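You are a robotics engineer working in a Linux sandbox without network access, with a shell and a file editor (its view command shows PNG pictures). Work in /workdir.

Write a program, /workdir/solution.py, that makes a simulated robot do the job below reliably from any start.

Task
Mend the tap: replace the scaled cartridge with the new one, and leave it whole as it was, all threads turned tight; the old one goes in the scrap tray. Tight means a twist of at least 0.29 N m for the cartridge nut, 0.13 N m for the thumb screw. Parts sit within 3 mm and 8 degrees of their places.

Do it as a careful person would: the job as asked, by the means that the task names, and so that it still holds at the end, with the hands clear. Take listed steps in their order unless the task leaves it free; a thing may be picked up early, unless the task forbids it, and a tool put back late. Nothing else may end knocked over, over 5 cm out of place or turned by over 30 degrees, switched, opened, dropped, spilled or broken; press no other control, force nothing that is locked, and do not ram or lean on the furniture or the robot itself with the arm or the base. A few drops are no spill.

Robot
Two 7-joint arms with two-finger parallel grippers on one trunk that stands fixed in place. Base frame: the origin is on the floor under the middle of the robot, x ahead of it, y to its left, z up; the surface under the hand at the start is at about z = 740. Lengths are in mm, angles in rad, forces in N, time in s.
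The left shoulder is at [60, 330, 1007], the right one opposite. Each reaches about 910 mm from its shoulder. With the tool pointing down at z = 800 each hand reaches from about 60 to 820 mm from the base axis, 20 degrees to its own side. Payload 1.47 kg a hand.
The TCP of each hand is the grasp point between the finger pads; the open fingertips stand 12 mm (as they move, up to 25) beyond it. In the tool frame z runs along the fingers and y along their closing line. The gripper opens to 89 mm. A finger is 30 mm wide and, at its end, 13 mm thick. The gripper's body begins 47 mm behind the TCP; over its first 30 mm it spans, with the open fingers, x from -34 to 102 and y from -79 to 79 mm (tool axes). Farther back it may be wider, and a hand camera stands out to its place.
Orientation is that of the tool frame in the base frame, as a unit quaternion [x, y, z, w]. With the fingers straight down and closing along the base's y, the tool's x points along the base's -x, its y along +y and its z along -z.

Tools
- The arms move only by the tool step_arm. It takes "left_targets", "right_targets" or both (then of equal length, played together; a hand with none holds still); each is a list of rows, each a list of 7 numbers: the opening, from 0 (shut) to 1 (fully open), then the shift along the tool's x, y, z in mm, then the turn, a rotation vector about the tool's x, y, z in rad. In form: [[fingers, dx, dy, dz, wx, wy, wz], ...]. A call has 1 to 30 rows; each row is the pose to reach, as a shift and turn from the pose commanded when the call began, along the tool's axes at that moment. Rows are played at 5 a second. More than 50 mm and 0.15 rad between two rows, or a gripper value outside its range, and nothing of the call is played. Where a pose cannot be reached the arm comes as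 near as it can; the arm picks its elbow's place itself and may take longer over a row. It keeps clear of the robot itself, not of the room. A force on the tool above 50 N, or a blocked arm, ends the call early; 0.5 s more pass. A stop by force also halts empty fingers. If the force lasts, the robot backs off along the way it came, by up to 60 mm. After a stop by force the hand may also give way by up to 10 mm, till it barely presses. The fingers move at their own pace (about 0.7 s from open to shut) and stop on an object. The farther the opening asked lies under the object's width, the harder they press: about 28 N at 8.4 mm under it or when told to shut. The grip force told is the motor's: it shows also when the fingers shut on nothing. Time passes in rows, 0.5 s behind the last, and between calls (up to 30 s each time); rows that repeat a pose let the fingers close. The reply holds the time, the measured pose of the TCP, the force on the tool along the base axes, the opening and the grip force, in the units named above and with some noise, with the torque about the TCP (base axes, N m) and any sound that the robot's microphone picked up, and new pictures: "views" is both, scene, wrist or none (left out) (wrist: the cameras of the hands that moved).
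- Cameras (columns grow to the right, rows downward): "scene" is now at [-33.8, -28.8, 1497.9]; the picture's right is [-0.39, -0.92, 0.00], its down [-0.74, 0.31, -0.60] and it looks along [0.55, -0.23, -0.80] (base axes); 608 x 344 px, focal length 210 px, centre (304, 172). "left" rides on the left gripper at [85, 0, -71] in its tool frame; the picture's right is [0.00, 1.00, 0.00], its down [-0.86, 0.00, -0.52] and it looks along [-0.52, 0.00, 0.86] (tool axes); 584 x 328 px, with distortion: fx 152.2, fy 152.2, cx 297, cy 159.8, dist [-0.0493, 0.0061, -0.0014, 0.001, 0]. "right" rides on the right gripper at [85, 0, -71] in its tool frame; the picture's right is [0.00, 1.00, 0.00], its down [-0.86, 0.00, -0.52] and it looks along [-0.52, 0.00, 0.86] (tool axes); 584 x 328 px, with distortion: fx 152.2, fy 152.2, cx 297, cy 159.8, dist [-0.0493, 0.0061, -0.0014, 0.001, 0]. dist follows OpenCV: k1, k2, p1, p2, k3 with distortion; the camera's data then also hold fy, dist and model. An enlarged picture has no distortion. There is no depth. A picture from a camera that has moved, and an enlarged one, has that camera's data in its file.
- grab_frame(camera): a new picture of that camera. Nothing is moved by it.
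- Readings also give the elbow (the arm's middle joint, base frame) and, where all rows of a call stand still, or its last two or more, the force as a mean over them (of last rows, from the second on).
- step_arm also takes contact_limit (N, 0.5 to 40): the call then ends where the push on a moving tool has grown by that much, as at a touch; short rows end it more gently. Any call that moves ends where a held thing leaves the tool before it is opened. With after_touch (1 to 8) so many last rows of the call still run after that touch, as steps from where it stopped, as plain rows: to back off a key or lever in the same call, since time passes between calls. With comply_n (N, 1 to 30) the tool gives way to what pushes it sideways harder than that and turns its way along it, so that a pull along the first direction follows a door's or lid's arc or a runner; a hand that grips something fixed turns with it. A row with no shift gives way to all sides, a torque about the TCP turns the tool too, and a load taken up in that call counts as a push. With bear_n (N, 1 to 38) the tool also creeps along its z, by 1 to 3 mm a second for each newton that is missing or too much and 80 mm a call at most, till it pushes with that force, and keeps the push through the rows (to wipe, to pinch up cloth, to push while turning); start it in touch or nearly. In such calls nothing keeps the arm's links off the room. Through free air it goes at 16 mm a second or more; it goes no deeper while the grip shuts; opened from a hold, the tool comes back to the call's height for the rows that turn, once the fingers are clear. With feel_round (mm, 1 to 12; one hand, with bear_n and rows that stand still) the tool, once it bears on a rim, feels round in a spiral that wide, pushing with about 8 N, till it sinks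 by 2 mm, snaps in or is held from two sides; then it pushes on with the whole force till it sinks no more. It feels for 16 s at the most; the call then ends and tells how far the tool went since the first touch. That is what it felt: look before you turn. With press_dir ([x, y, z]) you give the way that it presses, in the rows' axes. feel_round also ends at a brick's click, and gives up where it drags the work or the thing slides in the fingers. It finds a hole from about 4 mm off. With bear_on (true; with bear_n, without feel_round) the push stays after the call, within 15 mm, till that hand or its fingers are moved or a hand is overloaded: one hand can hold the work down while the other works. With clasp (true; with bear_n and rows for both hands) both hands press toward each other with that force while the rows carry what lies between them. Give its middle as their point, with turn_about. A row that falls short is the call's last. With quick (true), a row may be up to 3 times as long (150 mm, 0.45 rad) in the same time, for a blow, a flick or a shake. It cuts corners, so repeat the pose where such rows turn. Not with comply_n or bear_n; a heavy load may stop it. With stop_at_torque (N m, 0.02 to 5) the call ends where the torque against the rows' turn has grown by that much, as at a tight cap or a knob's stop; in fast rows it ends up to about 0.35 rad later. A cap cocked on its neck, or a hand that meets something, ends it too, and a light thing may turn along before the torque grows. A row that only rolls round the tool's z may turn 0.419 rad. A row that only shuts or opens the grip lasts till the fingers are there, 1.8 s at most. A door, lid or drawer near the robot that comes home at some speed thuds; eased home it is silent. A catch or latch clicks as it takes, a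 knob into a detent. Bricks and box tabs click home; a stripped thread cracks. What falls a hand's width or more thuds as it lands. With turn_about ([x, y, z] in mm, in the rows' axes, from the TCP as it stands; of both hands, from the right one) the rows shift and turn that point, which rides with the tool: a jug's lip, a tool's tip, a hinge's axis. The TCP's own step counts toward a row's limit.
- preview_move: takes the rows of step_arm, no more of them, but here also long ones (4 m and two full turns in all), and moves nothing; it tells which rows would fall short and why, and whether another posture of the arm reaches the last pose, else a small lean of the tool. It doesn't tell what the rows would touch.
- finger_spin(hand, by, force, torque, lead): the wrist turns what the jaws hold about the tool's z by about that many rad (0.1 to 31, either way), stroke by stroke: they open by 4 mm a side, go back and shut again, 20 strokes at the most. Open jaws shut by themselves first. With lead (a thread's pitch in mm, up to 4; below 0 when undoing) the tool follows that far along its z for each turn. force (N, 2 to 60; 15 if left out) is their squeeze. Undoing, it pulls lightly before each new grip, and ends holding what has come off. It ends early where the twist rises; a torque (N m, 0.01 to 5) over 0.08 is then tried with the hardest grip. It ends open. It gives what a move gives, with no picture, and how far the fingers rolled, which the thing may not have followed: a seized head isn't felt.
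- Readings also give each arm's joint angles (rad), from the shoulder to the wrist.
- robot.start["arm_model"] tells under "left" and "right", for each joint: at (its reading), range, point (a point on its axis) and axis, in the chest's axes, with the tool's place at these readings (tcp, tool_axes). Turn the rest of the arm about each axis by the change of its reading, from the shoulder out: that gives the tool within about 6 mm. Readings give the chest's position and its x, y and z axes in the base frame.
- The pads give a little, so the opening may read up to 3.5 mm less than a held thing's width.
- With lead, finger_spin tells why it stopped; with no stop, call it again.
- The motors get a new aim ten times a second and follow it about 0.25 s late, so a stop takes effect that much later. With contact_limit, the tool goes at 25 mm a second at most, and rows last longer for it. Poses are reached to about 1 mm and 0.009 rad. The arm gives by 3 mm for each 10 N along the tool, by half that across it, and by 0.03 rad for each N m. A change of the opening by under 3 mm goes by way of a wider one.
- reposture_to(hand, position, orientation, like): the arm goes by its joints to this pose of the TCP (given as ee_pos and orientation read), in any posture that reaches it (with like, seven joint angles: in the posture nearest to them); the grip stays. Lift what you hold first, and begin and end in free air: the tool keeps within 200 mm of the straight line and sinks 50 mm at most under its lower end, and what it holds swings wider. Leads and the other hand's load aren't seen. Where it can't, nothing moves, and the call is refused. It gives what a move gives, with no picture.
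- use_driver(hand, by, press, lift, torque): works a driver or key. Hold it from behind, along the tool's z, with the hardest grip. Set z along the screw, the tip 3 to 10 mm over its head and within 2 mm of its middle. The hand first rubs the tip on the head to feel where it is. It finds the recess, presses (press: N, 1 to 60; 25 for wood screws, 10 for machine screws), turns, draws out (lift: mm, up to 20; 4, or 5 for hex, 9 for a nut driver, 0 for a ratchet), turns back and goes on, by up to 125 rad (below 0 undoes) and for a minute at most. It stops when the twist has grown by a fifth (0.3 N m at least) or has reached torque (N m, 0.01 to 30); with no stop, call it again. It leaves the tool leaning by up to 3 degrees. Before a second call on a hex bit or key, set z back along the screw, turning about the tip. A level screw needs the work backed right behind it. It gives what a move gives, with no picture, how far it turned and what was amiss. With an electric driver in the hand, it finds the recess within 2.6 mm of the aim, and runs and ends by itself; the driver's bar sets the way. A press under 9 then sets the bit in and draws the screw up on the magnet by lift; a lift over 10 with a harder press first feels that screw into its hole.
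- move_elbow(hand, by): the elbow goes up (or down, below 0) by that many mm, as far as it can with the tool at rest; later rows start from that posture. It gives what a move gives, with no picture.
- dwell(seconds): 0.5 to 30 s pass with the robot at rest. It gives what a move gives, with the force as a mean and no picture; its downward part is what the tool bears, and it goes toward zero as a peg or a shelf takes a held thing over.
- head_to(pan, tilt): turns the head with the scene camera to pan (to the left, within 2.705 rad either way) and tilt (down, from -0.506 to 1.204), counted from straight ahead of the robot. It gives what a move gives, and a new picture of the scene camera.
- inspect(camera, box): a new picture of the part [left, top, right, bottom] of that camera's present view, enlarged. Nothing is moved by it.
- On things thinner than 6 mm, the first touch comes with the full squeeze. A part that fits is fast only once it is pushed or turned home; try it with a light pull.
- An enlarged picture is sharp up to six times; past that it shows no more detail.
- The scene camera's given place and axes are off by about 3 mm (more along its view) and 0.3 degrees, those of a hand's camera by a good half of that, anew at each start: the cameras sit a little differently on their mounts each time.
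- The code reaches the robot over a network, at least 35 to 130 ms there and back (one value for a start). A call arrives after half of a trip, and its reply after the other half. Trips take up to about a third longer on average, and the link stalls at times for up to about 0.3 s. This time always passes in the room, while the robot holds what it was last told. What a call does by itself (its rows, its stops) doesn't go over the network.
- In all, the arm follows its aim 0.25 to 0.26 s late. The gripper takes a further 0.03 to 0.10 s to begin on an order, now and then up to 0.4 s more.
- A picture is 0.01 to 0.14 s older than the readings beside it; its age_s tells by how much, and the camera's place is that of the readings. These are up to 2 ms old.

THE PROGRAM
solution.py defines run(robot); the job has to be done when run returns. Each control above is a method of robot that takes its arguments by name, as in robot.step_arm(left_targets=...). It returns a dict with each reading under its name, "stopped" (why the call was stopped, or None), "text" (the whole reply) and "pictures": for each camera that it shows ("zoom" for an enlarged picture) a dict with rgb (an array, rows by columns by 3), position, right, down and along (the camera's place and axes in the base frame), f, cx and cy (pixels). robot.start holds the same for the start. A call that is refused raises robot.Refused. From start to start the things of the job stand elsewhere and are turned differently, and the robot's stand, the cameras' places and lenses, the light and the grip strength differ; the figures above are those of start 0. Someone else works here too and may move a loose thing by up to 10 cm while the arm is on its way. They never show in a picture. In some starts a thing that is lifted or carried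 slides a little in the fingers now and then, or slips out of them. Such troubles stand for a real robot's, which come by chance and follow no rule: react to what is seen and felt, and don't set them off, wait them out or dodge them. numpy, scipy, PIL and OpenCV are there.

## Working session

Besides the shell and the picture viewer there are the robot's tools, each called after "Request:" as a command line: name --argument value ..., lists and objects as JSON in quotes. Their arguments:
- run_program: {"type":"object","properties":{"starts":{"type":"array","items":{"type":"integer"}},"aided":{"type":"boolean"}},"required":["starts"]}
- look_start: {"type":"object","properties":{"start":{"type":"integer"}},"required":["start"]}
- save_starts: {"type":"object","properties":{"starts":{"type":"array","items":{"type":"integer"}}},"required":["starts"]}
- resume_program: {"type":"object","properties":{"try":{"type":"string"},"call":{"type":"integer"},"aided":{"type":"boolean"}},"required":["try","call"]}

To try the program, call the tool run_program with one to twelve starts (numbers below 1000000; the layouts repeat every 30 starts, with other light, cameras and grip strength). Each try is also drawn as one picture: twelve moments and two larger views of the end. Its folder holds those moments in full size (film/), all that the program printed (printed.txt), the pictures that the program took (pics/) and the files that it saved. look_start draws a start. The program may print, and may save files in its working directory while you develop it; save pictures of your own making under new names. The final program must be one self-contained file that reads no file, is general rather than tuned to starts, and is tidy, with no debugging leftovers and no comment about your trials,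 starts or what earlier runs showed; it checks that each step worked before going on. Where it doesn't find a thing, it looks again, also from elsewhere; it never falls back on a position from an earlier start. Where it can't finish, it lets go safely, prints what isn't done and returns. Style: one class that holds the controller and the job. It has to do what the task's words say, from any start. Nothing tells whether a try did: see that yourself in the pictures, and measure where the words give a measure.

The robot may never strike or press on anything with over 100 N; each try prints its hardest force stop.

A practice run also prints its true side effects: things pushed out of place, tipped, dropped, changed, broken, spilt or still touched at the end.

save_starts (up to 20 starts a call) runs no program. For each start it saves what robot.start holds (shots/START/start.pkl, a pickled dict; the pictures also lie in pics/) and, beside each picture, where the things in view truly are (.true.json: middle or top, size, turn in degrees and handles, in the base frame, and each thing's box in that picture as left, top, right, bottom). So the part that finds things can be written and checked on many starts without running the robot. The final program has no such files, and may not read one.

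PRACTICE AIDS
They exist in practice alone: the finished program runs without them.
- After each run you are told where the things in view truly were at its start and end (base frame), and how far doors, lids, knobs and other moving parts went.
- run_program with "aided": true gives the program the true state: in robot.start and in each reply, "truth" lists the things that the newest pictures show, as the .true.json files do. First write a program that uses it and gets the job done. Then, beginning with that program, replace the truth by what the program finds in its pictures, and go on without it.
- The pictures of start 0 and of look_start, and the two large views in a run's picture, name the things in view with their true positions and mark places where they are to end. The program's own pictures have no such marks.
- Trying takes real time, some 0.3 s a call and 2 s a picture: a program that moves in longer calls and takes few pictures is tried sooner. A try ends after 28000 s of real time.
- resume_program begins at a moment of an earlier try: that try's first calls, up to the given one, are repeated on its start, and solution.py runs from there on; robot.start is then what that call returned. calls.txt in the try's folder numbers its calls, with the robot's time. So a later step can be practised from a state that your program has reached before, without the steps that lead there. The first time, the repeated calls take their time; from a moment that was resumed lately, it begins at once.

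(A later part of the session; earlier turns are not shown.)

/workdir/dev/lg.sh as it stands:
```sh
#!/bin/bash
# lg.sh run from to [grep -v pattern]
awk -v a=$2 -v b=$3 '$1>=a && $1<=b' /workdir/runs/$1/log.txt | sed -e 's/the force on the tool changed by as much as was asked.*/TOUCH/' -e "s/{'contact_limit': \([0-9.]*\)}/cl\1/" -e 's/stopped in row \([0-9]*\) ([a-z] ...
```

Request:
run_program --starts '[2048,2049,2050,2051,2052,2053,2054,2057,2059,2063,2071,2072]'

```text
start 2048: the program ran to its end; ended at 1061 s after 511 calls; force stops 0; side effects: none; picture: runs/045_start2048/film.png
truly, at the start (base frame, mm): new cartridge middle [515.0, 375.0, 773.0], turned 94.0 degrees; tap lever middle [413.0, 0.0, 873.0], turned -90.0 degrees; cover dome middle [447.0, 0.0, 846.0], turned -90.0 degrees; thumb screw middle [447.0, 0.0, 881.0], turned -90.0 degrees; scrap top [474.0, -159.0, 744.0], turned -94.0 degrees; tap kit board middle [377.0, 265.0, 754.0], turned -103.0 degrees; scrap tray middle [474.0, -159.0, 755.0], turned -94.0 degrees; mixer tap middle [412.0, 0.0, 790.0], turned -90.0 degrees; tap leaflet middle [664.0, -43.0, 873.0], turned -96.0 degrees
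truly, at the end (base frame, mm): new cartridge middle [446.0, 0.0, 848.0], turned -90.0 degrees; tap lever middle [414.0, 0.0, 873.0], turned -90.0 degrees; cover dome middle [447.0, 0.0, 846.0], turned -90.0 degrees; thumb screw middle [447.0, 0.0, 881.0], turned 111.0 degrees; scaled cartridge middle [473.0, -160.0, 777.0], turned -85.0 degrees; scrap top [474.0, -159.0, 744.0], turned -94.0 degrees; clip pack middle [362.0, 590.0, 749.0], turned -86.0 degrees; brown site box right inner wall middle [354.0, 699.0, 741.0], turned to 0.0 degrees (shut 90.0, open 0.0); olive pack middle [472.0, 590.0, 749.0], turned -86.0 degrees; brown site box right wall top middle [354.0, 728.0, 741.0], turned to 0.0 degrees (shut 90.0, open 0.0); brown site box right front ear middle [272.0, 762.0, 741.0], turned to -0.0 degrees (shut 90.0, open 0.0); brown site box right outer wall middle [354.0, 757.0, 741.0], turned to 0.0 degrees (shut 90.0, open 0.0); brown site box right back ear middle [435.0, 762.0, 741.0], turned to 0.0 degrees (shut 90.0, open 0.0)
truly, parts that move: brown site box right inner wall turns from 90 (shut) to 0 (open) degrees: 0 at the start, 0 to 0 on the way, 0 at the end; brown site box right wall top turns from 90 (shut) to 0 (open) degrees: 0 at the start, 0 to 0 on the way, 0 at the end; brown site box right front ear turns from 90 (shut) to 0 (open) degrees: -0 at the start, -0 to -0 on the way, -0 at the end; brown site box right outer wall turns from 90 (shut) to 0 (open) degrees: 0 at the start, 0 to 0 on the way, 0 at the end; brown site box right back ear turns from 90 (shut) to 0 (open) degrees: 0 at the start, 0 to 0 on the way, 0 at the end; brown site box right lid wing turns from 90 (shut) to 0 (open) degrees: 0 at the start, 0 to 0 on the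 way, 0 at the end
Trying to fit the lever: the lever slipped out of the fingers.
Trying to fasten the lever with the thumb screw: the thumb screw slipped out of the fingers.
Trying to fasten the lever with the thumb screw: the fingers had no room at the thumb screw.
Trying to fasten the lever with the thumb screw: the fingers had no room at the thumb screw.
Trying to fasten the lever with the thumb screw: the fingers had no room at the thumb screw.
The tap is mended.
t 1060 cpu 215 pics 114

start 2049: the program ran to its end; ended at 676 s after 358 calls; force stops 0; side effects: none; picture: runs/045_start2049/film.png
truly, at the start (base frame, mm): new cartridge middle [389.0, 299.0, 787.0], turned -10.0 degrees; tap lever middle [463.0, 0.0, 873.0], turned -90.0 degrees; cover dome middle [497.0, 0.0, 846.0], turned -90.0 degrees; thumb screw middle [497.0, 0.0, 881.0], turned -90.0 degrees; scrap top [566.0, -233.0, 744.0], turned -58.0 degrees; mixer tap middle [462.0, 0.0, 790.0], turned -90.0 degrees; tap kit board middle [444.0, 282.0, 754.0], turned -66.0 degrees; scrap tray middle [566.0, -233.0, 755.0], turned -58.0 degrees
truly, at the end (base frame, mm): new cartridge middle [496.0, 0.0, 848.0], turned -89.0 degrees; tap lever middle [463.0, -1.0, 873.0], turned -89.0 degrees; cover dome middle [497.0, 0.0, 846.0], turned -90.0 degrees; thumb screw middle [497.0, 0.0, 881.0], turned 115.0 degrees; scaled cartridge middle [565.0, -233.0, 777.0], turned -96.0 degrees; scrap top [566.0, -233.0, 744.0], turned -58.0 degrees; clip pack middle [412.0, 590.0, 749.0], turned -86.0 degrees; brown site box right inner wall middle [404.0, 699.0, 741.0], turned to 0.0 degrees (shut 90.0, open 0.0); brown site box right wall top middle [404.0, 728.0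, 741.0], turned to 0.0 degrees (shut 90.0, open 0.0); olive pack middle [522.0, 590.0, 749.0], turned -86.0 degrees; brown site box right front ear middle [323.0, 762.0, 741.0], turned to -0.0 degrees (shut 90.0, open 0.0); brown site box right outer wall middle [404.0, 757.0, 741.0], turned to 0.0 degrees (shut 90.0, open 0.0)
truly, parts that move: brown site box right inner wall turns from 90 (shut) to 0 (open) degrees: 0 at the start, 0 to 0 on the way, 0 at the end; brown site box right wall top turns from 90 (shut) to 0 (open) degrees: 0 at the start, 0 to 0 on the way, 0 at the end; brown site box right front ear turns from 90 (shut) to 0 (open) degrees: -0 at the start, -0 to -0 on the way, -0 at the end; brown site box right outer wall turns from 90 (shut) to 0 (open) degrees: 0 at the start, 0 to 0 on the way, 0 at the end
The tap is mended.
t 676 cpu 68 pics 65

start 2050: the program ran to its end; ended at 647 s after 352 calls; force stops 0; side effects: none; picture: runs/045_start2050/film.png
truly, at the start (base frame, mm): new cartridge middle [606.0, 207.0, 787.0], turned 167.0 degrees; tap lever middle [513.0, 0.0, 873.0], turned -90.0 degrees; cover dome middle [547.0, 0.0, 846.0], turned -90.0 degrees; thumb screw middle [547.0, 0.0, 881.0], turned -90.0 degrees; scrap top [560.0, -175.0, 744.0], turned -70.0 degrees; mixer tap middle [512.0, 0.0, 790.0], turned -90.0 degrees; tap kit board middle [519.0, 249.0, 754.0], turned -77.0 degrees; scrap tray middle [560.0, -175.0, 755.0], turned -70.0 degrees
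truly, at the end (base frame, mm): new cartridge middle [546.0, 0.0, 848.0], turned -88.0 degrees; tap lever middle [514.0, -1.0, 873.0], turned -88.0 degrees; cover dome middle [547.0, 0.0, 846.0], turned -90.0 degrees; thumb screw middle [547.0, 0.0, 881.0], turned 117.0 degrees; scaled cartridge middle [560.0, -182.0, 777.0], turned -90.0 degrees; scrap top [560.0, -175.0, 744.0], turned -70.0 degrees; clip pack middle [462.0, 590.0, 749.0], turned -86.0 degrees; brown site box right inner wall middle [454.0, 699.0, 741.0], turned to 0.0 degrees (shut 90.0, open 0.0); brown site box right front ear middle [373.0, 762.0, 741.0], turned to -0.0 degrees (shut 90.0, open 0.0); brown site box right wall top middle [454.0, 728.0, 741.0], turned to 0.0 degrees (shut 90.0, open 0.0); brown site box right outer wall middle [454.0, 757.0, 741.0], turned to 0.0 degrees (shut 90.0, open 0.0); olive pack middle [572.0, 590.0, 749.0], turned -86.0 degrees
truly, parts that move: brown site box right inner wall turns from 90 (shut) to 0 (open) degrees: 0 at the start, 0 to 0 on the way, 0 at the end; brown site box right front ear turns from 90 (shut) to 0 (open) degrees: -0 at the start, -0 to -0 on the way, -0 at the end; brown site box right wall top turns from 90 (shut) to 0 (open) degrees: 0 at the start, 0 to 0 on the way, 0 at the end; brown site box right outer wall turns from 90 (shut) to 0 (open) degrees: 0 at the start, 0 to 0 on the way, 0 at the end
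The tap is mended.
t 646 cpu 63 pics 65

start 2051: the program ran to its end; ended at 724 s after 385 calls; force stops 0; side effects: none; picture: runs/045_start2051/film.png
truly, at the start (base frame, mm): new cartridge middle [399.0, 387.0, 773.0], turned -96.0 degrees; tap lever middle [463.0, 0.0, 873.0], turned -90.0 degrees; cover dome middle [497.0, 0.0, 846.0], turned -90.0 degrees; thumb screw middle [497.0, 0.0, 881.0], turned -90.0 degrees; scrap top [506.0, -224.0, 744.0], turned -99.0 degrees; tap kit board middle [450.0, 260.0, 754.0], turned -60.0 degrees; mixer tap middle [462.0, 0.0, 790.0], turned -90.0 degrees; tap leaflet middle [723.0, 65.0, 873.0], turned -84.0 degrees; scrap tray middle [506.0, -224.0, 755.0], turned -99.0 degrees
truly, at the end (base frame, mm): new cartridge middle [495.0, 0.0, 848.0], turned -87.0 degrees; tap lever middle [463.0, -1.0, 873.0], turned -88.0 degrees; cover dome middle [496.0, 0.0, 846.0], turned 27.0 degrees; thumb screw middle [496.0, 0.0, 881.0], turned 81.0 degrees; scaled cartridge middle [505.0, -228.0, 777.0], turned -95.0 degrees; scrap top [506.0, -224.0, 744.0], turned -99.0 degrees; clip pack middle [412.0, 590.0, 749.0], turned -86.0 degrees; brown site box right inner wall middle [404.0, 699.0, 741.0], turned to 0.0 degrees (shut 90.0, open 0.0); brown site box right wall top middle [404.0, 728.0, 741.0], turned to 0.0 degrees (shut 90.0, open 0.0); olive pack middle [522.0, 590.0, 749.0], turned -86.0 degrees; brown site box right front ear middle [322.0, 762.0, 741.0], turned to -0.0 degrees (shut 90.0, open 0.0); brown site box right outer wall middle [404.0, 757.0, 741.0], turned to 0.0 degrees (shut 90.0, open 0.0)
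truly, parts that move: brown site box right inner wall turns from 90 (shut) to 0 (open) degrees: 0 at the start, 0 to 0 on the way, 0 at the end; brown site box right wall top turns from 90 (shut) to 0 (open) degrees: 0 at the start, 0 to 0 on the way, 0 at the end; brown site box right front ear turns from 90 (shut) to 0 (open) degrees: -0 at the start, -0 to -0 on the way, -0 at the end; brown site box right outer wall turns from 90 (shut) to 0 (open) degrees: 0 at the start, 0 to 0 on the way, 0 at the end; brown site box right back ear turns from 90 (shut) to 0 (open) degrees: 0 at the start, 0 to 0 on the way, 0 at the end; brown site box right lid wing turns from 90 (shut) to 0 (open) degrees: 0 at the start, 0 to 0 on the way, 0 at the end
The tap is mended.
t 724 cpu 83 pics 79

start 2052: the program ran to its end; ended at 643 s after 357 calls; force stops 0; side effects: none; picture: runs/045_start2052/film.png
truly, at the start (base frame, mm): new cartridge middle [482.0, 131.0, 787.0], turned -168.0 degrees; tap lever middle [563.0, -50.0, 873.0], turned -90.0 degrees; cover dome middle [597.0, -50.0, 846.0], turned -90.0 degrees; thumb screw middle [597.0, -50.0, 881.0], turned -90.0 degrees; scrap top [618.0, -214.0, 744.0], turned -83.0 degrees; scrap tray middle [618.0, -214.0, 755.0], turned -83.0 degrees; mixer tap middle [562.0, -50.0, 790.0], turned -90.0 degrees; tap kit board middle [491.0, 169.0, 754.0], turned -87.0 degrees
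truly, at the end (base frame, mm): new cartridge middle [596.0, -50.0, 848.0], turned -91.0 degrees; tap lever middle [563.0, -50.0, 873.0], turned -91.0 degrees; cover dome middle [597.0, -50.0, 846.0], turned -90.0 degrees; thumb screw middle [597.0, -50.0, 881.0], turned 68.0 degrees; scaled cartridge middle [620.0, -212.0, 777.0], turned -95.0 degrees; scrap top [618.0, -214.0, 744.0], turned -83.0 degrees; clip pack middle [512.0, 540.0, 749.0], turned -86.0 degrees; brown site box right front ear middle [422.0, 712.0, 741.0], turned to -0.0 degrees (shut 90.0, open 0.0); brown site box right inner wall middle [504.0, 649.0, 741.0], turned to 0.0 degrees (shut 90.0, open 0.0); brown site box right wall top middle [504.0, 678.0, 741.0], turned to 0.0 degrees (shut 90.0, open 0.0); brown site box right outer wall middle [504.0, 707.0, 741.0], turned to 0.0 degrees (shut 90.0, open 0.0)
truly, parts that move: brown site box right front ear turns from 90 (shut) to 0 (open) degrees: -0 at the start, -0 to -0 on the way, -0 at the end; brown site box right inner wall turns from 90 (shut) to 0 (open) degrees: 0 at the start, 0 to 0 on the way, 0 at the end; brown site box right wall top turns from 90 (shut) to 0 (open) degrees: 0 at the start, 0 to 0 on the way, 0 at the end; brown site box right outer wall turns from 90 (shut) to 0 (open) degrees: 0 at the start, 0 to 0 on the way, 0 at the end
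The tap is mended.
t 643 cpu 70 pics 66

start 2053: the program ran to its end; ended at 687 s after 378 calls; force stops 0; side effects: none; picture: runs/045_start2053/film.png
truly, at the start (base frame, mm): new cartridge middle [470.0, 218.0, 787.0], turned 74.0 degrees; tap lever middle [563.0, -100.0, 873.0], turned -90.0 degrees; cover dome middle [597.0, -100.0, 846.0], turned -90.0 degrees; thumb screw middle [597.0, -100.0, 881.0], turned -90.0 degrees; scrap top [605.0, -295.0, 744.0], turned -83.0 degrees; tap kit board middle [506.0, 174.0, 754.0], turned -106.0 degrees; mixer tap middle [562.0, -100.0, 790.0], turned -90.0 degrees; scrap tray middle [605.0, -295.0, 755.0], turned -83.0 degrees
truly, at the end (base frame, mm): new cartridge middle [596.0, -100.0, 848.0], turned -90.0 degrees; tap lever middle [563.0, -100.0, 873.0], turned -90.0 degrees; cover dome middle [597.0, -100.0, 846.0], turned -90.0 degrees; thumb screw middle [597.0, -100.0, 881.0], turned 129.0 degrees; scaled cartridge middle [606.0, -295.0, 777.0], turned -83.0 degrees; scrap top [605.0, -295.0, 744.0], turned -83.0 degrees; brown site box right front ear middle [422.0, 662.0, 741.0], turned to -0.0 degrees (shut 90.0, open 0.0); clip pack middle [512.0, 490.0, 749.0], turned -86.0 degrees; brown site box right inner wall middle [504.0, 599.0, 741.0], turned to 0.0 degrees (shut 90.0, open 0.0); brown site box right wall top middle [504.0, 628.0, 741.0], turned to 0.0 degrees (shut 90.0, open 0.0); brown site box right outer wall middle [504.0, 657.0, 741.0], turned to 0.0 degrees (shut 90.0, open 0.0); brown site box front wall middle [421.0, 780.0, 741.0], turned to 0.0 degrees (shut 90.0, open 0.0)
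truly, parts that move: brown site box right front ear turns from 90 (shut) to 0 (open) degrees: -0 at the start, -0 to -0 on the way, -0 at the end; brown site box right inner wall turns from 90 (shut) to 0 (open) degrees: 0 at the start, 0 to 0 on the way, 0 at the end; brown site box right wall top turns from 90 (shut) to 0 (open) degrees: 0 at the start, 0 to 0 on the way, 0 at the end; brown site box right outer wall turns from 90 (shut) to 0 (open) degrees: 0 at the start, 0 to 0 on the way, 0 at the end; brown site box front wall turns from 90 (shut) to 0 (open) degrees: 0 at the start, 0 to 0 on the way, 0 at the end
Trying to fit the cartridge nut: the cartridge nut slipped out of the fingers.
The tap is mended.
t 686 cpu 84 pics 76

start 2054: the program ran to its end; ended at 722 s after 375 calls; force stops 0; side effects: none; picture: runs/045_start2054/film.png
truly, at the start (base frame, mm): new cartridge middle [666.0, 309.0, 773.0], turned -143.0 degrees; tap lever middle [563.0, 0.0, 873.0], turned -90.0 degrees; cover dome middle [597.0, 0.0, 846.0], turned -90.0 degrees; thumb screw middle [597.0, 0.0, 881.0], turned -90.0 degrees; scrap top [611.0, -199.0, 744.0], turned -91.0 degrees; mixer tap middle [562.0, 0.0, 790.0], turned -90.0 degrees; scrap tray middle [611.0, -199.0, 755.0], turned -91.0 degrees
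truly, at the end (base frame, mm): new cartridge middle [596.0, 1.0, 848.0], turned -90.0 degrees; tap lever middle [563.0, 0.0, 873.0], turned -89.0 degrees; cover dome middle [597.0, 1.0, 846.0], turned -89.0 degrees; thumb screw middle [597.0, 1.0, 881.0], turned 97.0 degrees; scaled cartridge middle [609.0, -199.0, 777.0], turned -94.0 degrees; scrap top [611.0, -199.0, 744.0], turned -91.0 degrees; clip pack middle [512.0, 590.0, 749.0], turned -86.0 degrees; brown site box right front ear middle [422.0, 762.0, 741.0], turned to -0.0 degrees (shut 90.0, open 0.0); brown site box right inner wall middle [504.0, 699.0, 741.0], turned to 0.0 degrees (shut 90.0, open 0.0)
truly, parts that move: brown site box right front ear turns from 90 (shut) to 0 (open) degrees: -0 at the start, -0 to -0 on the way, -0 at the end; brown site box right inner wall turns from 90 (shut) to 0 (open) degrees: 0 at the start, 0 to 0 on the way, 0 at the end; brown site box right wall top turns from 90 (shut) to 0 (open) degrees: 0 at the start, 0 to 0 on the way, 0 at the end
Trying to take off the lever: the lever slipped out of the fingers.
The tap is mended.
t 722 cpu 105 pics 70

start 2057: the program ran to its end; ended at 974 s after 463 calls; force stops 0; side effects: none; picture: runs/045_start2057/film.png
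truly, at the start (base frame, mm): new cartridge middle [432.0, 132.0, 756.0], turned 12.0 degrees; tap lever middle [513.0, 50.0, 873.0], turned -90.0 degrees; cover dome middle [547.0, 50.0, 846.0], turned -90.0 degrees; thumb screw middle [547.0, 50.0, 881.0], turned -90.0 degrees; scrap top [559.0, -152.0, 744.0], turned -75.0 degrees; scrap tray middle [559.0, -152.0, 755.0], turned -75.0 degrees; mixer tap middle [512.0, 50.0, 790.0], turned -90.0 degrees; tap kit board middle [472.0, 298.0, 754.0], turned -81.0 degrees
truly, at the end (base frame, mm): new cartridge middle [545.0, 50.0, 848.0], turned -92.0 degrees; tap lever middle [513.0, 51.0, 873.0], turned -92.0 degrees; cover dome middle [547.0, 50.0, 846.0], turned -89.0 degrees; thumb screw middle [547.0, 50.0, 881.0], turned 101.0 degrees; scaled cartridge middle [556.0, -151.0, 777.0], turned -88.0 degrees; scrap top [559.0, -152.0, 744.0], turned -75.0 degrees; clip pack middle [462.0, 640.0, 749.0], turned -86.0 degrees; brown site box right inner wall middle [454.0, 749.0, 741.0], turned to 0.0 degrees (shut 90.0, open 0.0)
truly, parts that move: brown site box right inner wall turns from 90 (shut) to 0 (open) degrees: 0 at the start, 0 to 0 on the way, 0 at the end; brown site box right front ear turns from 90 (shut) to 0 (open) degrees: -0 at the start, -0 to -0 on the way, -0 at the end
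Trying to put the old cartridge in the scrap tray: the old cartridge slipped out of the fingers.
Trying to fit the lever: the lever slipped out of the fingers.
The tap is mended.
t 974 cpu 197 pics 97

start 2059: the program ran to its end; ended at 685 s after 374 calls; force stops 0; side effects: none; picture: runs/045_start2059/film.png
truly, at the start (base frame, mm): new cartridge middle [626.0, 467.0, 773.0], turned 70.0 degrees; tap lever middle [513.0, 100.0, 873.0], turned -90.0 degrees; cover dome middle [547.0, 100.0, 846.0], turned -90.0 degrees; thumb screw middle [547.0, 100.0, 881.0], turned -90.0 degrees; scrap top [578.0, -108.0, 744.0], turned -96.0 degrees; scrap tray middle [578.0, -108.0, 755.0], turned -96.0 degrees; tap kit board middle [434.0, 330.0, 754.0], turned -89.0 degrees; mixer tap middle [512.0, 100.0, 790.0], turned -90.0 degrees
truly, at the end (base frame, mm): new cartridge middle [546.0, 100.0, 848.0], turned -91.0 degrees; tap lever middle [513.0, 101.0, 873.0], turned -91.0 degrees; cover dome middle [547.0, 100.0, 846.0], turned -91.0 degrees; thumb screw middle [547.0, 100.0, 881.0], turned 153.0 degrees; scaled cartridge middle [578.0, -108.0, 777.0], turned -83.0 degrees; scrap top [578.0, -108.0, 744.0], turned -96.0 degrees; clip pack middle [462.0, 690.0, 749.0], turned -86.0 degrees; tap kit board middle [434.0, 330.0, 754.0], turned -89.0 degrees; beaded copper tee middle [394.0, -834.0, 769.0], turned -90.0 degrees
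truly, parts that move: brown site box right inner wall turns from 90 (shut) to 0 (open) degrees: 0 at the start, 0 to 0 on the way, 0 at the end; brown site box right wall top turns from 90 (shut) to 0 (open) degrees: 0 at the start, 0 to 0 on the way, 0 at the end; brown site box right back ear turns from 90 (shut) to 0 (open) degrees: 0 at the start, 0 to 0 on the way, 0 at the end; brown site box right lid wing turns from 90 (shut) to 0 (open) degrees: 0 at the start, 0 to 0 on the way, 0 at the end; brown site box right outer wall turns from 90 (shut) to 0 (open) degrees: 0 at the start, 0 to 0 on the way, 0 at the end
The tap is mended.
t 685 cpu 79 pics 73

start 2063: the program ran to its end; ended at 648 s after 353 calls; force stops 0; side effects: none; picture: runs/045_start2063/film.png
truly, at the start (base frame, mm): new cartridge middle [436.0, 253.0, 773.0], turned -140.0 degrees; tap lever middle [513.0, -100.0, 873.0], turned -90.0 degrees; cover dome middle [547.0, -100.0, 846.0], turned -90.0 degrees; thumb screw middle [547.0, -100.0, 881.0], turned -90.0 degrees; scrap top [567.0, -293.0, 744.0], turned -84.0 degrees; mixer tap middle [512.0, -100.0, 790.0], turned -90.0 degrees; scrap tray middle [567.0, -293.0, 755.0], turned -84.0 degrees; tap kit board middle [442.0, 120.0, 754.0], turned -99.0 degrees; tap leaflet middle [774.0, -115.0, 873.0], turned -86.0 degrees
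truly, at the end (base frame, mm): new cartridge middle [546.0, -100.0, 848.0], turned -88.0 degrees; tap lever middle [513.0, -99.0, 873.0], turned -92.0 degrees; cover dome middle [547.0, -100.0, 846.0], turned -89.0 degrees; thumb screw middle [547.0, -100.0, 881.0], turned 114.0 degrees; scaled cartridge middle [568.0, -295.0, 777.0], turned -81.0 degrees; scrap top [567.0, -293.0, 744.0], turned -84.0 degrees; brown site box right front ear middle [372.0, 662.0, 741.0], turned to -0.0 degrees (shut 90.0, open 0.0); clip pack middle [462.0, 490.0, 749.0], turned -86.0 degrees; brown site box right inner wall middle [454.0, 599.0, 741.0], turned to 0.0 degrees (shut 90.0, open 0.0); brown site box right wall top middle [454.0, 628.0, 741.0], turned to 0.0 degrees (shut 90.0, open 0.0); brown site box right outer wall middle [454.0, 657.0, 741.0], turned to 0.0 degrees (shut 90.0, open 0.0); brown site box front wall middle [371.0, 780.0, 741.0], turned to 0.0 degrees (shut 90.0, open 0.0); brown site box right back ear middle [535.0, 662.0, 741.0], turned to 0.0 degrees (shut 90.0, open 0.0); olive pack middle [572.0, 490.0, 749.0], turned -86.0 degrees
truly, parts that move: brown site box right front ear turns from 90 (shut) to 0 (open) degrees: -0 at the start, -0 to -0 on the way, -0 at the end; brown site box right inner wall turns from 90 (shut) to 0 (open) degrees: 0 at the start, 0 to 0 on the way, 0 at the end; brown site box right wall top turns from 90 (shut) to 0 (open) degrees: 0 at the start, 0 to 0 on the way, 0 at the end; brown site box right outer wall turns from 90 (shut) to 0 (open) degrees: 0 at the start, 0 to 0 on the way, 0 at the end; brown site box front wall turns from 90 (shut) to 0 (open) degrees: 0 at the start, 0 to 0 on the way, 0 at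 the end; brown site box right back ear turns from 90 (shut) to 0 (open) degrees: 0 at the start, 0 to 0 on the way, 0 at the end
The tap is mended.
t 648 cpu 69 pics 65

start 2071: the program ran to its end; ended at 673 s after 370 calls; force stops 0; side effects: none; picture: runs/045_start2071/film.png
truly, at the start (base frame, mm): new cartridge middle [623.0, 206.0, 787.0], turned -179.0 degrees; tap lever middle [613.0, -50.0, 873.0], turned -90.0 degrees; cover dome middle [647.0, -50.0, 846.0], turned -90.0 degrees; thumb screw middle [647.0, -50.0, 881.0], turned -90.0 degrees; scrap top [671.0, -237.0, 744.0], turned -107.0 degrees; tap kit board middle [605.0, 182.0, 754.0], turned -60.0 degrees; mixer tap middle [612.0, -50.0, 790.0], turned -90.0 degrees
truly, at the end (base frame, mm): new cartridge middle [645.0, -50.0, 848.0], turned -87.0 degrees; tap lever middle [612.0, -53.0, 873.0], turned -84.0 degrees; cover dome middle [647.0, -50.0, 846.0], turned -90.0 degrees; thumb screw middle [647.0, -50.0, 881.0], turned 125.0 degrees; scaled cartridge middle [673.0, -236.0, 777.0], turned -99.0 degrees; scrap top [671.0, -236.0, 744.0], turned -107.0 degrees; brown site box right front ear middle [473.0, 712.0, 741.0], turned to -0.0 degrees (shut 90.0, open 0.0); clip pack middle [562.0, 540.0, 749.0], turned -86.0 degrees
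truly, parts that move: brown site box right front ear turns from 90 (shut) to 0 (open) degrees: -0 at the start, -0 to -0 on the way, -0 at the end; brown site box right inner wall turns from 90 (shut) to 0 (open) degrees: 0 at the start, 0 to 0 on the way, 0 at the end; brown site box right wall top turns from 90 (shut) to 0 (open) degrees: 0 at the start, 0 to 0 on the way, 0 at the end; brown site box right back ear turns from 90 (shut) to 0 (open) degrees: 0 at the start, 0 to 0 on the way, 0 at the end; brown site box right outer wall turns from 90 (shut) to 0 (open) degrees: 0 at the start, 0 to 0 on the way, 0 at the end; brown site box right lid wing turns from 90 (shut) to 0 (open) degrees: 0 at the start, 0 to 0 on the way, 0 at the end; brown site box back wall turns from 90 (shut) to 0 (open) degrees: -0 at the start, -0 to -0 on the way, -0 at the end; brown site box lid turns from 90 (shut) to 0 (open) degrees: -0 at the start, -0 to -0 on the way, -0 at the end
The tap is mended.
t 673 cpu 78 pics 70

start 2072: the program ran to its end; ended at 668 s after 365 calls; force stops 0; side effects: none; picture: runs/045_start2072/film.png
truly, at the start (base frame, mm): new cartridge middle [312.0, 196.0, 773.0], turned 42.0 degrees; tap lever middle [413.0, 50.0, 873.0], turned -90.0 degrees; cover dome middle [447.0, 50.0, 846.0], turned -90.0 degrees; thumb screw middle [447.0, 50.0, 881.0], turned -90.0 degrees; scrap top [461.0, -140.0, 744.0], turned -104.0 degrees; mixer tap middle [412.0, 50.0, 790.0], turned -90.0 degrees; scrap tray middle [461.0, -140.0, 755.0], turned -104.0 degrees; tap leaflet middle [654.0, -3.0, 873.0], turned -85.0 degrees; tap kit board middle [343.0, 322.0, 754.0], turned -102.0 degrees
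truly, at the end (base frame, mm): new cartridge middle [446.0, 50.0, 848.0], turned -90.0 degrees; tap lever middle [413.0, 51.0, 873.0], turned -90.0 degrees; cover dome middle [447.0, 50.0, 846.0], turned -90.0 degrees; thumb screw middle [447.0, 50.0, 881.0], turned -172.0 degrees; scaled cartridge middle [460.0, -149.0, 777.0], turned -83.0 degrees; scrap top [462.0, -140.0, 744.0], turned -104.0 degrees; clip pack middle [362.0, 640.0, 749.0], turned -86.0 degrees; olive pack middle [472.0, 640.0, 749.0], turned -86.0 degrees; brown site box right inner wall middle [354.0, 749.0, 741.0], turned to 0.0 degrees (shut 90.0, open 0.0); tap kit board middle [343.0, 322.0, 754.0], turned -102.0 degrees; brown site box right wall top middle [354.0, 778.0, 741.0], turned to 0.0 degrees (shut 90.0, open 0.0); brown site box right outer wall middle [354.0, 807.0, 741.0], turned to 0.0 degrees (shut 90.0, open 0.0); brown site box right front ear middle [273.0, 812.0, 741.0], turned to -0.0 degrees (shut 90.0, open 0.0)
truly, parts that move: brown site box right inner wall turns from 90 (shut) to 0 (open) degrees: 0 at the start, 0 to 0 on the way, 0 at the end; brown site box right wall top turns from 90 (shut) to 0 (open) degrees: 0 at the start, 0 to 0 on the way, 0 at the end; brown site box right outer wall turns from 90 (shut) to 0 (open) degrees: 0 at the start, 0 to 0 on the way, 0 at the end; brown site box right front ear turns from 90 (shut) to 0 (open) degrees: -0 at the start, -0 to -0 on the way, -0 at the end
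The tap is mended.
t 668 cpu 67 pics 65
```

```bash
cd /workdir; grep -n "put_on l lever" runs/045_start2071/log.txt; t=$(grep "put_on l lever" runs/045_start2071/log.txt | head -1 | awk '{print $1}'); W=170 dev/lg.sh 045_start2071 $t $((t+62)); echo ...; grep "spot lever" runs/045_start2071/log.txt | tail -2
```

```text
496: 538 > put_on l lever
 538 . 3 l [646.1 -49.9 906.7] t0.00 y-0.03 [0.5 1. 0.3 0.7 -0.3 1.4 -2.5] F [-0.5, 0.1, 0.3] Mz 0.01 w 88.9 0.1 
 538 spot dome [v59] 1 [([646.7 -49.7 828.3] ln0.01 x-3.14 z0.30) 0.54] 0.3s
 538 < sits True 
 538 > put_on l lever
 538 > watch_tap l
 542 . 14 l [646.2 -50. 941.6] t0.00 y2.56 [0.6 1.2 -0. 0.3 0. 1.7 -0. ] F [0.8, -0.4, -0.2] Mz -0.01 w 88.9 0.0 
 542 spot body [v60] 5 [([646.3 -49.7 740.4] ln0.00 x-3.14 z1.20) 0.55] 0.1s
 542 spot body [v60] 5 [([648.6 -50.2 740.4] ln0.00 x-3.08 z-1.28) 0.27] 0.1s
 542 spot body [v60] 5 [([648.6 -52.1 740.4] ln0.00 x3.08 z-2.20) 0.29] 0.1s
 542 spot body [v60] 5 [([646.8 -50.1 740.4] ln0.00 x-2.93 z-2.15) 0.20] 0.1s
 542 > locate l lever
 542 > examine l lever ([494. -140.8 742. ] ln0.08 x-3.05 z-3.07)
 548 . 20 l [494.6 -140.5 803. ] t0.00 y0.09 [0.6 0.8 0.4 1.4 -0.3 1. -2. ] F [0.6, 0.1, 0.4] Mz -0.04 w 88.9 0.0 
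 548 spot lever [v61] 3 [([493.9 -140.7 741.9] ln0.08 x-3.05 z-3.07) 0.67] 0.2s
 548 < examine [([493.9 -140.7 741.9] ln0.08 x-3.05 z-3.07) 0.67] 
 548 < locate ([493.9 -140.7 741.9] ln0.08 x-3.05 z-3.07) 
 548 > pick_up l lever ([493.9 -140.7 741.9] ln0.08 x-3.05 z-3.07)
 549 . 3 l [491.8 -140.5 791.5] t0.08 y0.10 [0.6 0.8 0.3 1.5 -0.4 0.9 -2. ] F [-0.1, -0.1, -0.4] Mz -0.02 w 54.5 0.1 
 551 . 5 l [492.7 -141.9 768.6] t0.08 y0.10 [0.6 0.8 0.3 1.5 -0.4 0.8 -2. ] F [0.5, -0.1, 0.7] Mz -0.02 w 54.5 0.1 cl5 
 552 . 1 l [492.6 -142.1 768.8] t0.08 y0.10 [0.6 0.8 0.3 1.5 -0.4 0.8 -2. ] F [1.1, -0.6, -0.1] Mz -0.03 w 39.0 28.1 
 552 > way_out l ([492.1 -141.1 771.6] ln3.06 x-3.05 z0.06)
 552 > lift l
 553 . 3 l [492.1 -141.8 783.2] t0.08 y0.10 [0.6 0.8 0.3 1.5 -0.4 0.9 -2. ] F [0.0, 0.1, -0.6] Mz -0.03 w 39.0 28.3 cl35 
 553 > insert l lever
 556 . 11 l [588.8 -154.1 820.9] t0.00 y0.01 [0.6 1.2 0.4 0.6 -0.3 1.4 -2.3] F [-0.5, 0.0, -0.2] Mz 0.0 w 39.0 28.5 
 560 . 13 l [647.3 -51.7 916.3] t0.00 y0.01 [0.5 1. 0.4 0.6 -0.3 1.5 -2.5] F [-0.6, 0.0, -1.2] Mz 0.01 w 39.0 27.6 
 560 > in_hand l
 560 spot lever [v62] 1 [([646.4 -51.5 889.3] ln0.01 x3.14 z-0.11) 0.63] 0.2s
 560 spot lever [v62] 9 [([646. -51.6 889.6] ln0.02 x3.14 z0.02) 0.63] 0.4s
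 560 < in_hand 0.63 ([0.8 0.1 27. ] ln3.13 x0.01 z3.11)
 560 > lower_into l ([647.2 -50.2 892.4] ln3.13 x-3.13 z0.04) 16.00 5
 562 . 2 l [647.1 -50.1 911.7] t0.01 y0.01 [0.4 1. 0.4 0.7 -0.3 1.5 -2.5] F [0.0, -0.3, -0.2] Mz 0.03 w 39.0 27.9 cl5 
 564 . 8 l [646.8 -49.7 892.3] t0.01 y0.01 [0.4 1. 0.4 0.8 -0.3 1.4 -2.4] F [-1.7, 0.7, 0.2] Mz 0.0 w 39.0 27.9 cl5 r8 TOUCH
 564 < lower_into -0.08 
 564 > let_go l
 565 . 1 l [646.8 -49.7 892.3] t0.01 y0.01 [0.4 1. 0.4 0.8 -0.3 1.4 -2.4] F [-0.1, 0.7, -0.4] Mz -0.01 w 39.0 27.8 
 566 . 1 l [646.7 -49.6 892.6] t0.02 y0.01 [0.4 1. 0.4 0.8 -0.3 1.4 -2.4] F [-0.2, 0.1, 0.0] Mz 0.02 w 53.1 0.1 
 567 . 2 l [646.8 -50. 915.3] t0.02 y0.01 [0.4 1. 0.4 0.7 -0.3 1.4 -2.5] F [-0.2, -0.4, 0.0] Mz -0.02 w 53.1 0.1 
 567 > sits l lever
 568 . 3 l [646.3 -50.2 924.6] t0.00 y0.01 [0.5 1. 0.4 0.6 -0.3 1.5 -2.5] F [-0.2, -0.4, 0.1] Mz 0.0 w 89.0 0.1 
 568 spot lever [v63] 2 [([646.6 -49.9 865.9] ln0.04 x-3.14 z-3.00) 0.55] 0.3s
 568 < sits True 
 568 > fasten_lever l
 568 > sits l lever
 569 . 3 l [647.4 -50.1 924.3] t0.00 y0.01 [0.5 1. 0.4 0.6 -0.3 1.5 -2.5] F [0.7, 0.6, 0.5] Mz 0.05 w 89.0 0.0 
 569 spot lever [v64] 2 [([646.9 -49.8 865.2] ln0.03 x-3.14 z-2.89) 0.55] 0.3s
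 569 < sits True 
 569 > put_on l screw
 569 > watch_tap l
 572 . 11 l [647. -49.5 942. ] t0.00 y2.57 [0.6 1.1 0.1 0.4 -0. 1.6 0. ] F [0.4, -1.0, -0.5] Mz 0.03 w 89.0 0.0 
 572 spot body [v65] 5 [([646.4 -49.4 740.4] ln0.00 x-3.14 z1.17) 0.53] 0.2s
 572 spot body [v65] 5 [([648.7 -50. 740.4] ln0.00 x3.08 z-2.21) 0.25] 0.1s
 572 spot body [v65] 5 [([648.7 -50. 740.4] ln0.00 x-3.08 z-1.71) 0.26] 0.1s
 572 spot body [v65] 5 [([649.1 -53.4 740.4] ln0.00 x2.94 z0.45) 0.17] 0.2s
 572 > locate l screw
 572 > examine l screw ([608.4 100.1 756.3] ln0.00 x0.00 z1.73)
 577 . 12 l [607.6 101.3 822.7] t0.00 y2.57 [0.4 0.6 0. 1.7 -0. 0.9 -0.2] F [0.2, 1.0, 0.1] Mz -0.02 w 89.0 0.1 
 577 spot screw [v66] 1 [([607.3 100.9 756.3] ln0.00 x0.00 z1.94) 0.69] 0.4s
 577 < examine [([607.3 100.9 756.3] ln0.00 x0.00 z1.94) 0.69] 
 577 < locate ([607.3 100.9 756.3] ln0.00 x0.00 z1.94) 
 577 > pick_up l screw ([607.3 100.9 756.3] ln0.00 x0.00 z1.94)
 578 . 3 l [606.9 101.3 813.9] t0.00 y2.57 [0.4 0.6 0. 1.7 -0. 0.9 -0.2] F [-0.2, -0.6, 0.5] Mz 0.02 w 38.2 0.1 
 580 . 4 l [607.2 101.2 797.6] t0.00 y2.57 [0.4 0.6 0. 1.7 -0. 0.8 -0.2] F [-0.4, 0.0, -0.1] Mz 0.0 w 38.2 0.0 cl5 
 581 . 1 l [607.3 101.3 797.5] t0.00 y2.57 [0.4 0.6 0. 1.7 -0. 0.8 -0.2] F [0.1, -0.2, 0.3] Mz 0.0 w 21.6 27.4 
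 581 > way_out l ([607.2 101.1 799.8] ln3.14 x-0.58 z-1.48)
 581 > lift l
 582 . 4 l [607.7 101.2 819.8] t0.00 y2.57 [0.4 0.6 0. 1.7 -0. 0.9 -0.2] F [-0.8, -0.1, -0.9] Mz 0.02 w 21.6 28.4 cl35 
 582 > insert l screw
 586 . 13 l [646.1 50.5 836.4] t0.01 y4.97 [0.7 0.8 -0.4 1.3 0.3 1.1 2.1] F [-0.3, 0.8, 0.1] Mz -0.03 w 21.6 28.4 
 590 . 13 l [646. -49.8 934.1] t0.01 y4.97 [0.7 1. -0.3 0.6 0.3 1.5 2.3] F [-0.8, 0.6, 0.1] Mz 0.0 w 21.6 27.5 
 590 > in_hand l
 590 spot screw [v67] 1 [([646.3 -50. 892.8] ln0.00 x2.40 z-2.17) 0.82] 0.2s
 590 spot screw [v67] 9 [([646.4 -50.2 892.6] ln0.00 x2.40 z-2.49) 0.82] 0.3s
 590 < in_hand 0.82 ([-0.1 0.1 41.3] ln3.13 x-0.58 z3.11)
 590 > lower_into l ([646.5 -49.7 910.7] ln3.13 x1.82 z-1.28) 13.00 5
 591 . 2 l [647.2 -50.3 927.4] t0.01 y4.97 [0.7 1. -0.3 0.6 0.3 1.5 2.3] F [-0.3, -0.2, 0.2] Mz 0.0 w 21.6 27.9 cl5 
 593 . 7 l [647. -50.4 913.4] t0.01 y4.97 [0.7 1. -0.3 0.7 0.3 1.4 2.3] F [0.8, -1.1, -4.4] Mz 0.01 w 21.6 27.7 cl5 r6 TOUCH
 593 < lower_into 2.73 
 593 > let_go l
 594 . 1 l [646.8 -50.8 914.4] t0.01 y4.97 [0.7 1. -0.3 0.7 0.3 1.5 2.3] F [-0.1, 1.3, -0.4] Mz 0.02 w 21.6 28.3 
 595 . 1 l [646.8 -50.8 914.4] t0.01 y4.97 [0.7 1. -0.3 0.7 0.3 1.5 2.3] F [0.9, 0.5, 1.2] Mz 0.0 w 35.6 0.1 
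 596 . 1 l [646.7 -51. 930.7] t0.01 y4.97 [0.7 1. -0.3 0.6 0.3 1.5 2.3] F [0.1, 0.0, 0.1] Mz -0.01 w 35.6 0.1 
 596 > screw_home l screw
 597 . 3 l [646.8 -50.8 930.2] t0.01 y4.97 [0.7 1. -0.3 0.6 0.3 1.5 2.3] F [0.5, 0.6, 0.7] Mz -0.01 w 33.6 0.1 
 598 . 4 l [647.7 -49.5 912.6] t0.01 y4.97 [0.7 1. -0.3 0.7 0.3 1.5 2.3] F [-0.5, -0.1, 0.3] Mz 0.01 w 33.6 0.1 cl5 
 599 . 3 l [646.7 -49.1 913.3] t0.00 y5.46 [0.7 1. -0.4 0.7 0.3 1.5 2.8] F [0.3, -0.6, 0.1] Mz 0.04 w 33.6 0.1 
 600 . 1 l [646.5 -49.9 913.9] t0.00 y5.46 [0.7 1. -0.4 0.7 0.3 1.5 2.8] F [-0.2, 0.7, -0.3] Mz 0.01 w 22.3 28.2 
...
 569   spot lever [v64] 2 [([646.9 -49.8 865.2] ln0.03 x-3.14 z-2.89) 0.55]  0.3s
 668   spot lever [v70] 2 [([646.7 -49.7 865. ] ln0.00 x-3.13 z2.13) 0.46]  0.4s
```

```bash
cd /workdir; grep -n "dome" runs/045_start2051/log.txt | cut -c1-170
```

```text
181: 209 > set_aside l dome
182: 209  > locate l dome
183: 209   > examine l dome ([496.8   0.1 828. ] ln0.00 x-3.14 z-1.56)
185: 212    spot dome [v30] 1 [([496.9   0.3 828. ] ln0.00 x-3.14 z2.45) 0.52]  0.3s
188: 212  > pick_up l dome ([496.9   0.3 828. ] ln0.00 x-3.14 z2.45)
202: 229     spot dome [v32] 1 [([345.7  90.1 762. ] ln0.00 x2.99 z1.84) 0.66]  0.2s
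203: 229     spot dome [v32] 9 [([345.8  90.1 762. ] ln0.00 x2.99 z0.79) 0.66]  0.3s
211: 236  > locate l dome
212: 236   > examine l dome ([346.8  90.1 740. ] ln0.00 x2.99 z1.84)
214: 237    spot dome [v33] 1 [([347.1  89.4 740. ] ln0.00 x2.99 z-1.14) 0.55]  0.3s
442: 489 > put_on l dome
454: 501  > locate l dome
455: 501   > examine l dome ([347.1  89.4 740. ] ln0.00 x2.99 z-1.14)
457: 509    spot dome [v55] 1 [([356.1  96.  740. ] ln0.00 x2.99 z-0.37) 0.03]  0.3s
458: 509    spot dome [v55] 67 [([337.  127.7 761.7] ln1.06 x-1.89 z-1.90) 0.07]  0.7s
466: 515   > examine l dome ([496.    0.4 833. ] ln0.00 x-3.13 z0.37)
468: 520    spot dome [v57] 1 [([482.8   5.6 832.9] ln0.00 x-3.13 z0.65) 0.13]  0.3s
469: 520    spot dome [v57] 134 [([493.2   9.  892.4] ln2.31 x0.05 z-3.07) 0.32]  1.5s
471: 524    any dome [v58 v57] [([499.3  -4.3 888. ] ln2.31 x0.05 z-3.04) 0.28]  5.2s
474: 533   spot dome [v60] 67 [([412.3 372.7 778.1] ln2.29 x-1.35 z1.79) 0.04]  0.7s
475: 533   spot dome [v61] 67 [([343.7 144.6 765.3] ln1.59 x2.48 z-0.66) 0.15]  0.8s
476: 533   spot dome [v62] 67 [([344.2 144.  740. ] ln0.00 x-0.00 z-2.43) 0.58]  0.7s
477: 533   spot dome [v63] 134 [([413.   12.5 833.4] ln1.57 x-1.53 z-1.53) 0.27]  1.1s
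478: 533   spot dome [v64] 67 [([388.4 396.5 778.4] ln2.30 x-0.90 z2.24) 0.02]  0.7s
479: 533   > examine l dome ([344.2 144.  740. ] ln0.00 x-0.00 z-2.43)
481: 541    spot dome [v65] 1 [([344.  144.3 740.1] ln0.00 x-0.00 z-2.82) 0.65]  0.2s
482: 541    spot dome [v65] 67 [([344.  144.2 740.1] ln0.00 x0.00 z2.95) 0.65]  0.7s
484: 545    any dome [v66 v65] [([343.7 144.4 739.6] ln0.00 x0.95 z3.09) 0.57]  4.4s
487: 545  > pick_up l dome ([343.6 144.4 739.6] ln0.00 x0.95 z-3.09)
494: 558  > insert l dome
498: 567    spot dome [v67] 1 [([495.2   0.  864.6] ln0.00 x-3.13 z-2.62) 0.73]  0.2s
499: 567    spot dome [v67] 9 [([495.1   0.  864.7] ln0.00 x-3.14 z-2.74) 0.73]  0.3s
510: 577  > sits l dome
512: 579   spot dome [v68] 1 [([496.    0.6 828. ] ln0.00 x-3.13 z0.60) 0.52]  0.3s
```

```bash
cd /workdir; W=170 dev/lg.sh 045_start2071 645 700 | tail -42; python3 - <<'EOF'
import cv2,numpy as np
a=[cv2.imread(f'/workdir/runs/045_start2071/v{n:03d}.png') for n in (64,70)]
cv2.imwrite('/workdir/tmp_a.png',np.vstack([cv2.resize(x,(900,505)) for x in a]))
EOF
```

```text
 645 . 1 l [646.6 -51.1 908. ] t0.00 y1.24 [0.5 1. 0.3 0.7 -0.2 1.5 -1.2] F [2.4, -2.0, 0.2] Mz -0.03 w 21.5 28.2 
 645 > pull_tight l screw 0
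 646 . 1 l [646.6 -50.4 907.9] t0.00 y1.24 [0.5 1. 0.3 0.7 -0.2 1.4 -1.2] F [-0.8, 0.1, 0.3] Mz -0.01 w 31.7 0.2 
 649 . 11 l [646.5 -50. 909.8] t0.00 y5.29 [0.7 1. -0.3 0.7 0.2 1.4 2.6] F [0.2, 1.0, -0.5] Mz -0.04 w 31.7 0.0 
 650 . 1 l [647.3 -50.5 909. ] t0.00 y5.29 [0.7 1. -0.3 0.7 0.2 1.4 2.6] F [2.8, 0.2, -0.7] Mz 0.03 w 22.0 27.7 
 651 . 1 l [647.1 -50.4 909. ] t0.00 y5.24 [0.7 1. -0.3 0.7 0.2 1.4 2.6] F [3.0, -0.5, 0.6] Mz 0.16 w 22.0 28.0 
 652 . 1 l [647.1 -50.4 909. ] t0.00 y5.20 [0.7 1. -0.3 0.7 0.2 1.4 2.6] F [0.5, 0.0, -0.2] Mz 0.2 w 22.0 27.7 
 653 . 1 l [647. -50.2 909. ] t0.00 y5.14 [0.7 1. -0.3 0.7 0.2 1.4 2.5] F [0.7, 0.0, -0.5] Mz 0.05 w 21.7 27.9 
 654 . 1 l [647.1 -50.5 909. ] t0.00 y5.10 [0.7 1. -0.3 0.7 0.2 1.5 2.5] F [-1.9, 2.7, -0.8] Mz 0.23 w 21.7 27.4 
 654 . 1 l [647.2 -50.7 909.1] t0.00 y5.05 [0.7 1. -0.3 0.7 0.2 1.5 2.4] F [-1.5, 3.1, -0.5] Mz 0.22 w 21.7 28.2 
 655 . 1 l [647.1 -50.8 909.1] t0.00 y5.00 [0.7 1. -0.2 0.7 0.2 1.5 2.4] F [-1.2, 2.1, 0.6] Mz 0.3 w 21.7 28.2 
 656 . 1 l [647.1 -50.8 909.1] t0.00 y4.95 [0.7 1. -0.2 0.7 0.2 1.4 2.3] F [-0.6, 0.9, 0.7] Mz 0.24 w 21.7 27.8 
 657 . 1 l [647.1 -50.7 909.1] t0.00 y4.90 [0.7 1. -0.2 0.7 0.2 1.4 2.3] F [2.0, -1.6, -0.5] Mz 0.38 w 21.7 27.8 
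 657 < pull_tight True 
 658 . 1 l [647. -49.8 909. ] t0.00 y4.89 [0.7 1. -0.2 0.7 0.2 1.4 2.3] F [-0.4, -0.1, 0.3] Mz 0.05 w 35.8 0.1 
 659 . 2 l [647.2 -49.6 931.9] t0.00 y4.89 [0.6 1. -0.2 0.6 0.2 1.5 2.3] F [0.4, 0.2, 0.0] Mz -0.03 w 35.8 0.0 
 659 > sits l screw
 661 . 3 l [646.1 -50.1 935.5] t0.00 y4.89 [0.6 1. -0.2 0.6 0.2 1.6 2.3] F [0.1, 0.0, 0.5] Mz -0.02 w 88.8 0.1 
 661 spot screw [v68] 1 [([647. -50.3 869.4] ln0.01 x-3.14 z1.17) 0.74] 0.5s
 661 < sits True 
 661 > watch_tap l
 664 . 10 l [646.7 -50.5 942.3] t0.00 y2.57 [0.6 1.1 0. 0.4 -0. 1.6 0. ] F [-0.2, 0.8, -0.3] Mz -0.02 w 88.8 0.0 
 664 spot body [v69] 5 [([646.3 -49.7 740.4] ln0.00 x-3.14 z1.29) 0.55] 0.1s
 664 spot body [v69] 5 [([648.6 -50.2 740.4] ln0.00 x3.08 z-2.53) 0.28] 0.1s
 664 spot body [v69] 5 [([645.4 -49.9 740.4] ln0.00 x-3.10 z0.73) 0.28] 0.1s
 664 spot body [v69] 5 [([654.7 -52. 740.4] ln0.00 x2.93 z0.26) 0.16] 0.2s
 664 > sits l lever
 668 . 11 l [646.8 -50.1 924. ] t0.01 y0.00 [0.5 1. 0.3 0.6 -0.3 1.5 -2.5] F [-0.2, -0.9, 0.4] Mz 0.01 w 88.8 0.1 
 668 spot lever [v70] 2 [([646.7 -49.7 865. ] ln0.00 x-3.13 z2.13) 0.46] 0.4s
 668 < sits True 
 673 . 20 l [299.6 550.1 1101.1] t0.00 y1.30 [-0.4 -0.5 -0.2 2.1 -0.1 1.5 -2.5] F [0.3, -0.1, 0.0] Mz 0.0 w 88.8 0.1 
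```

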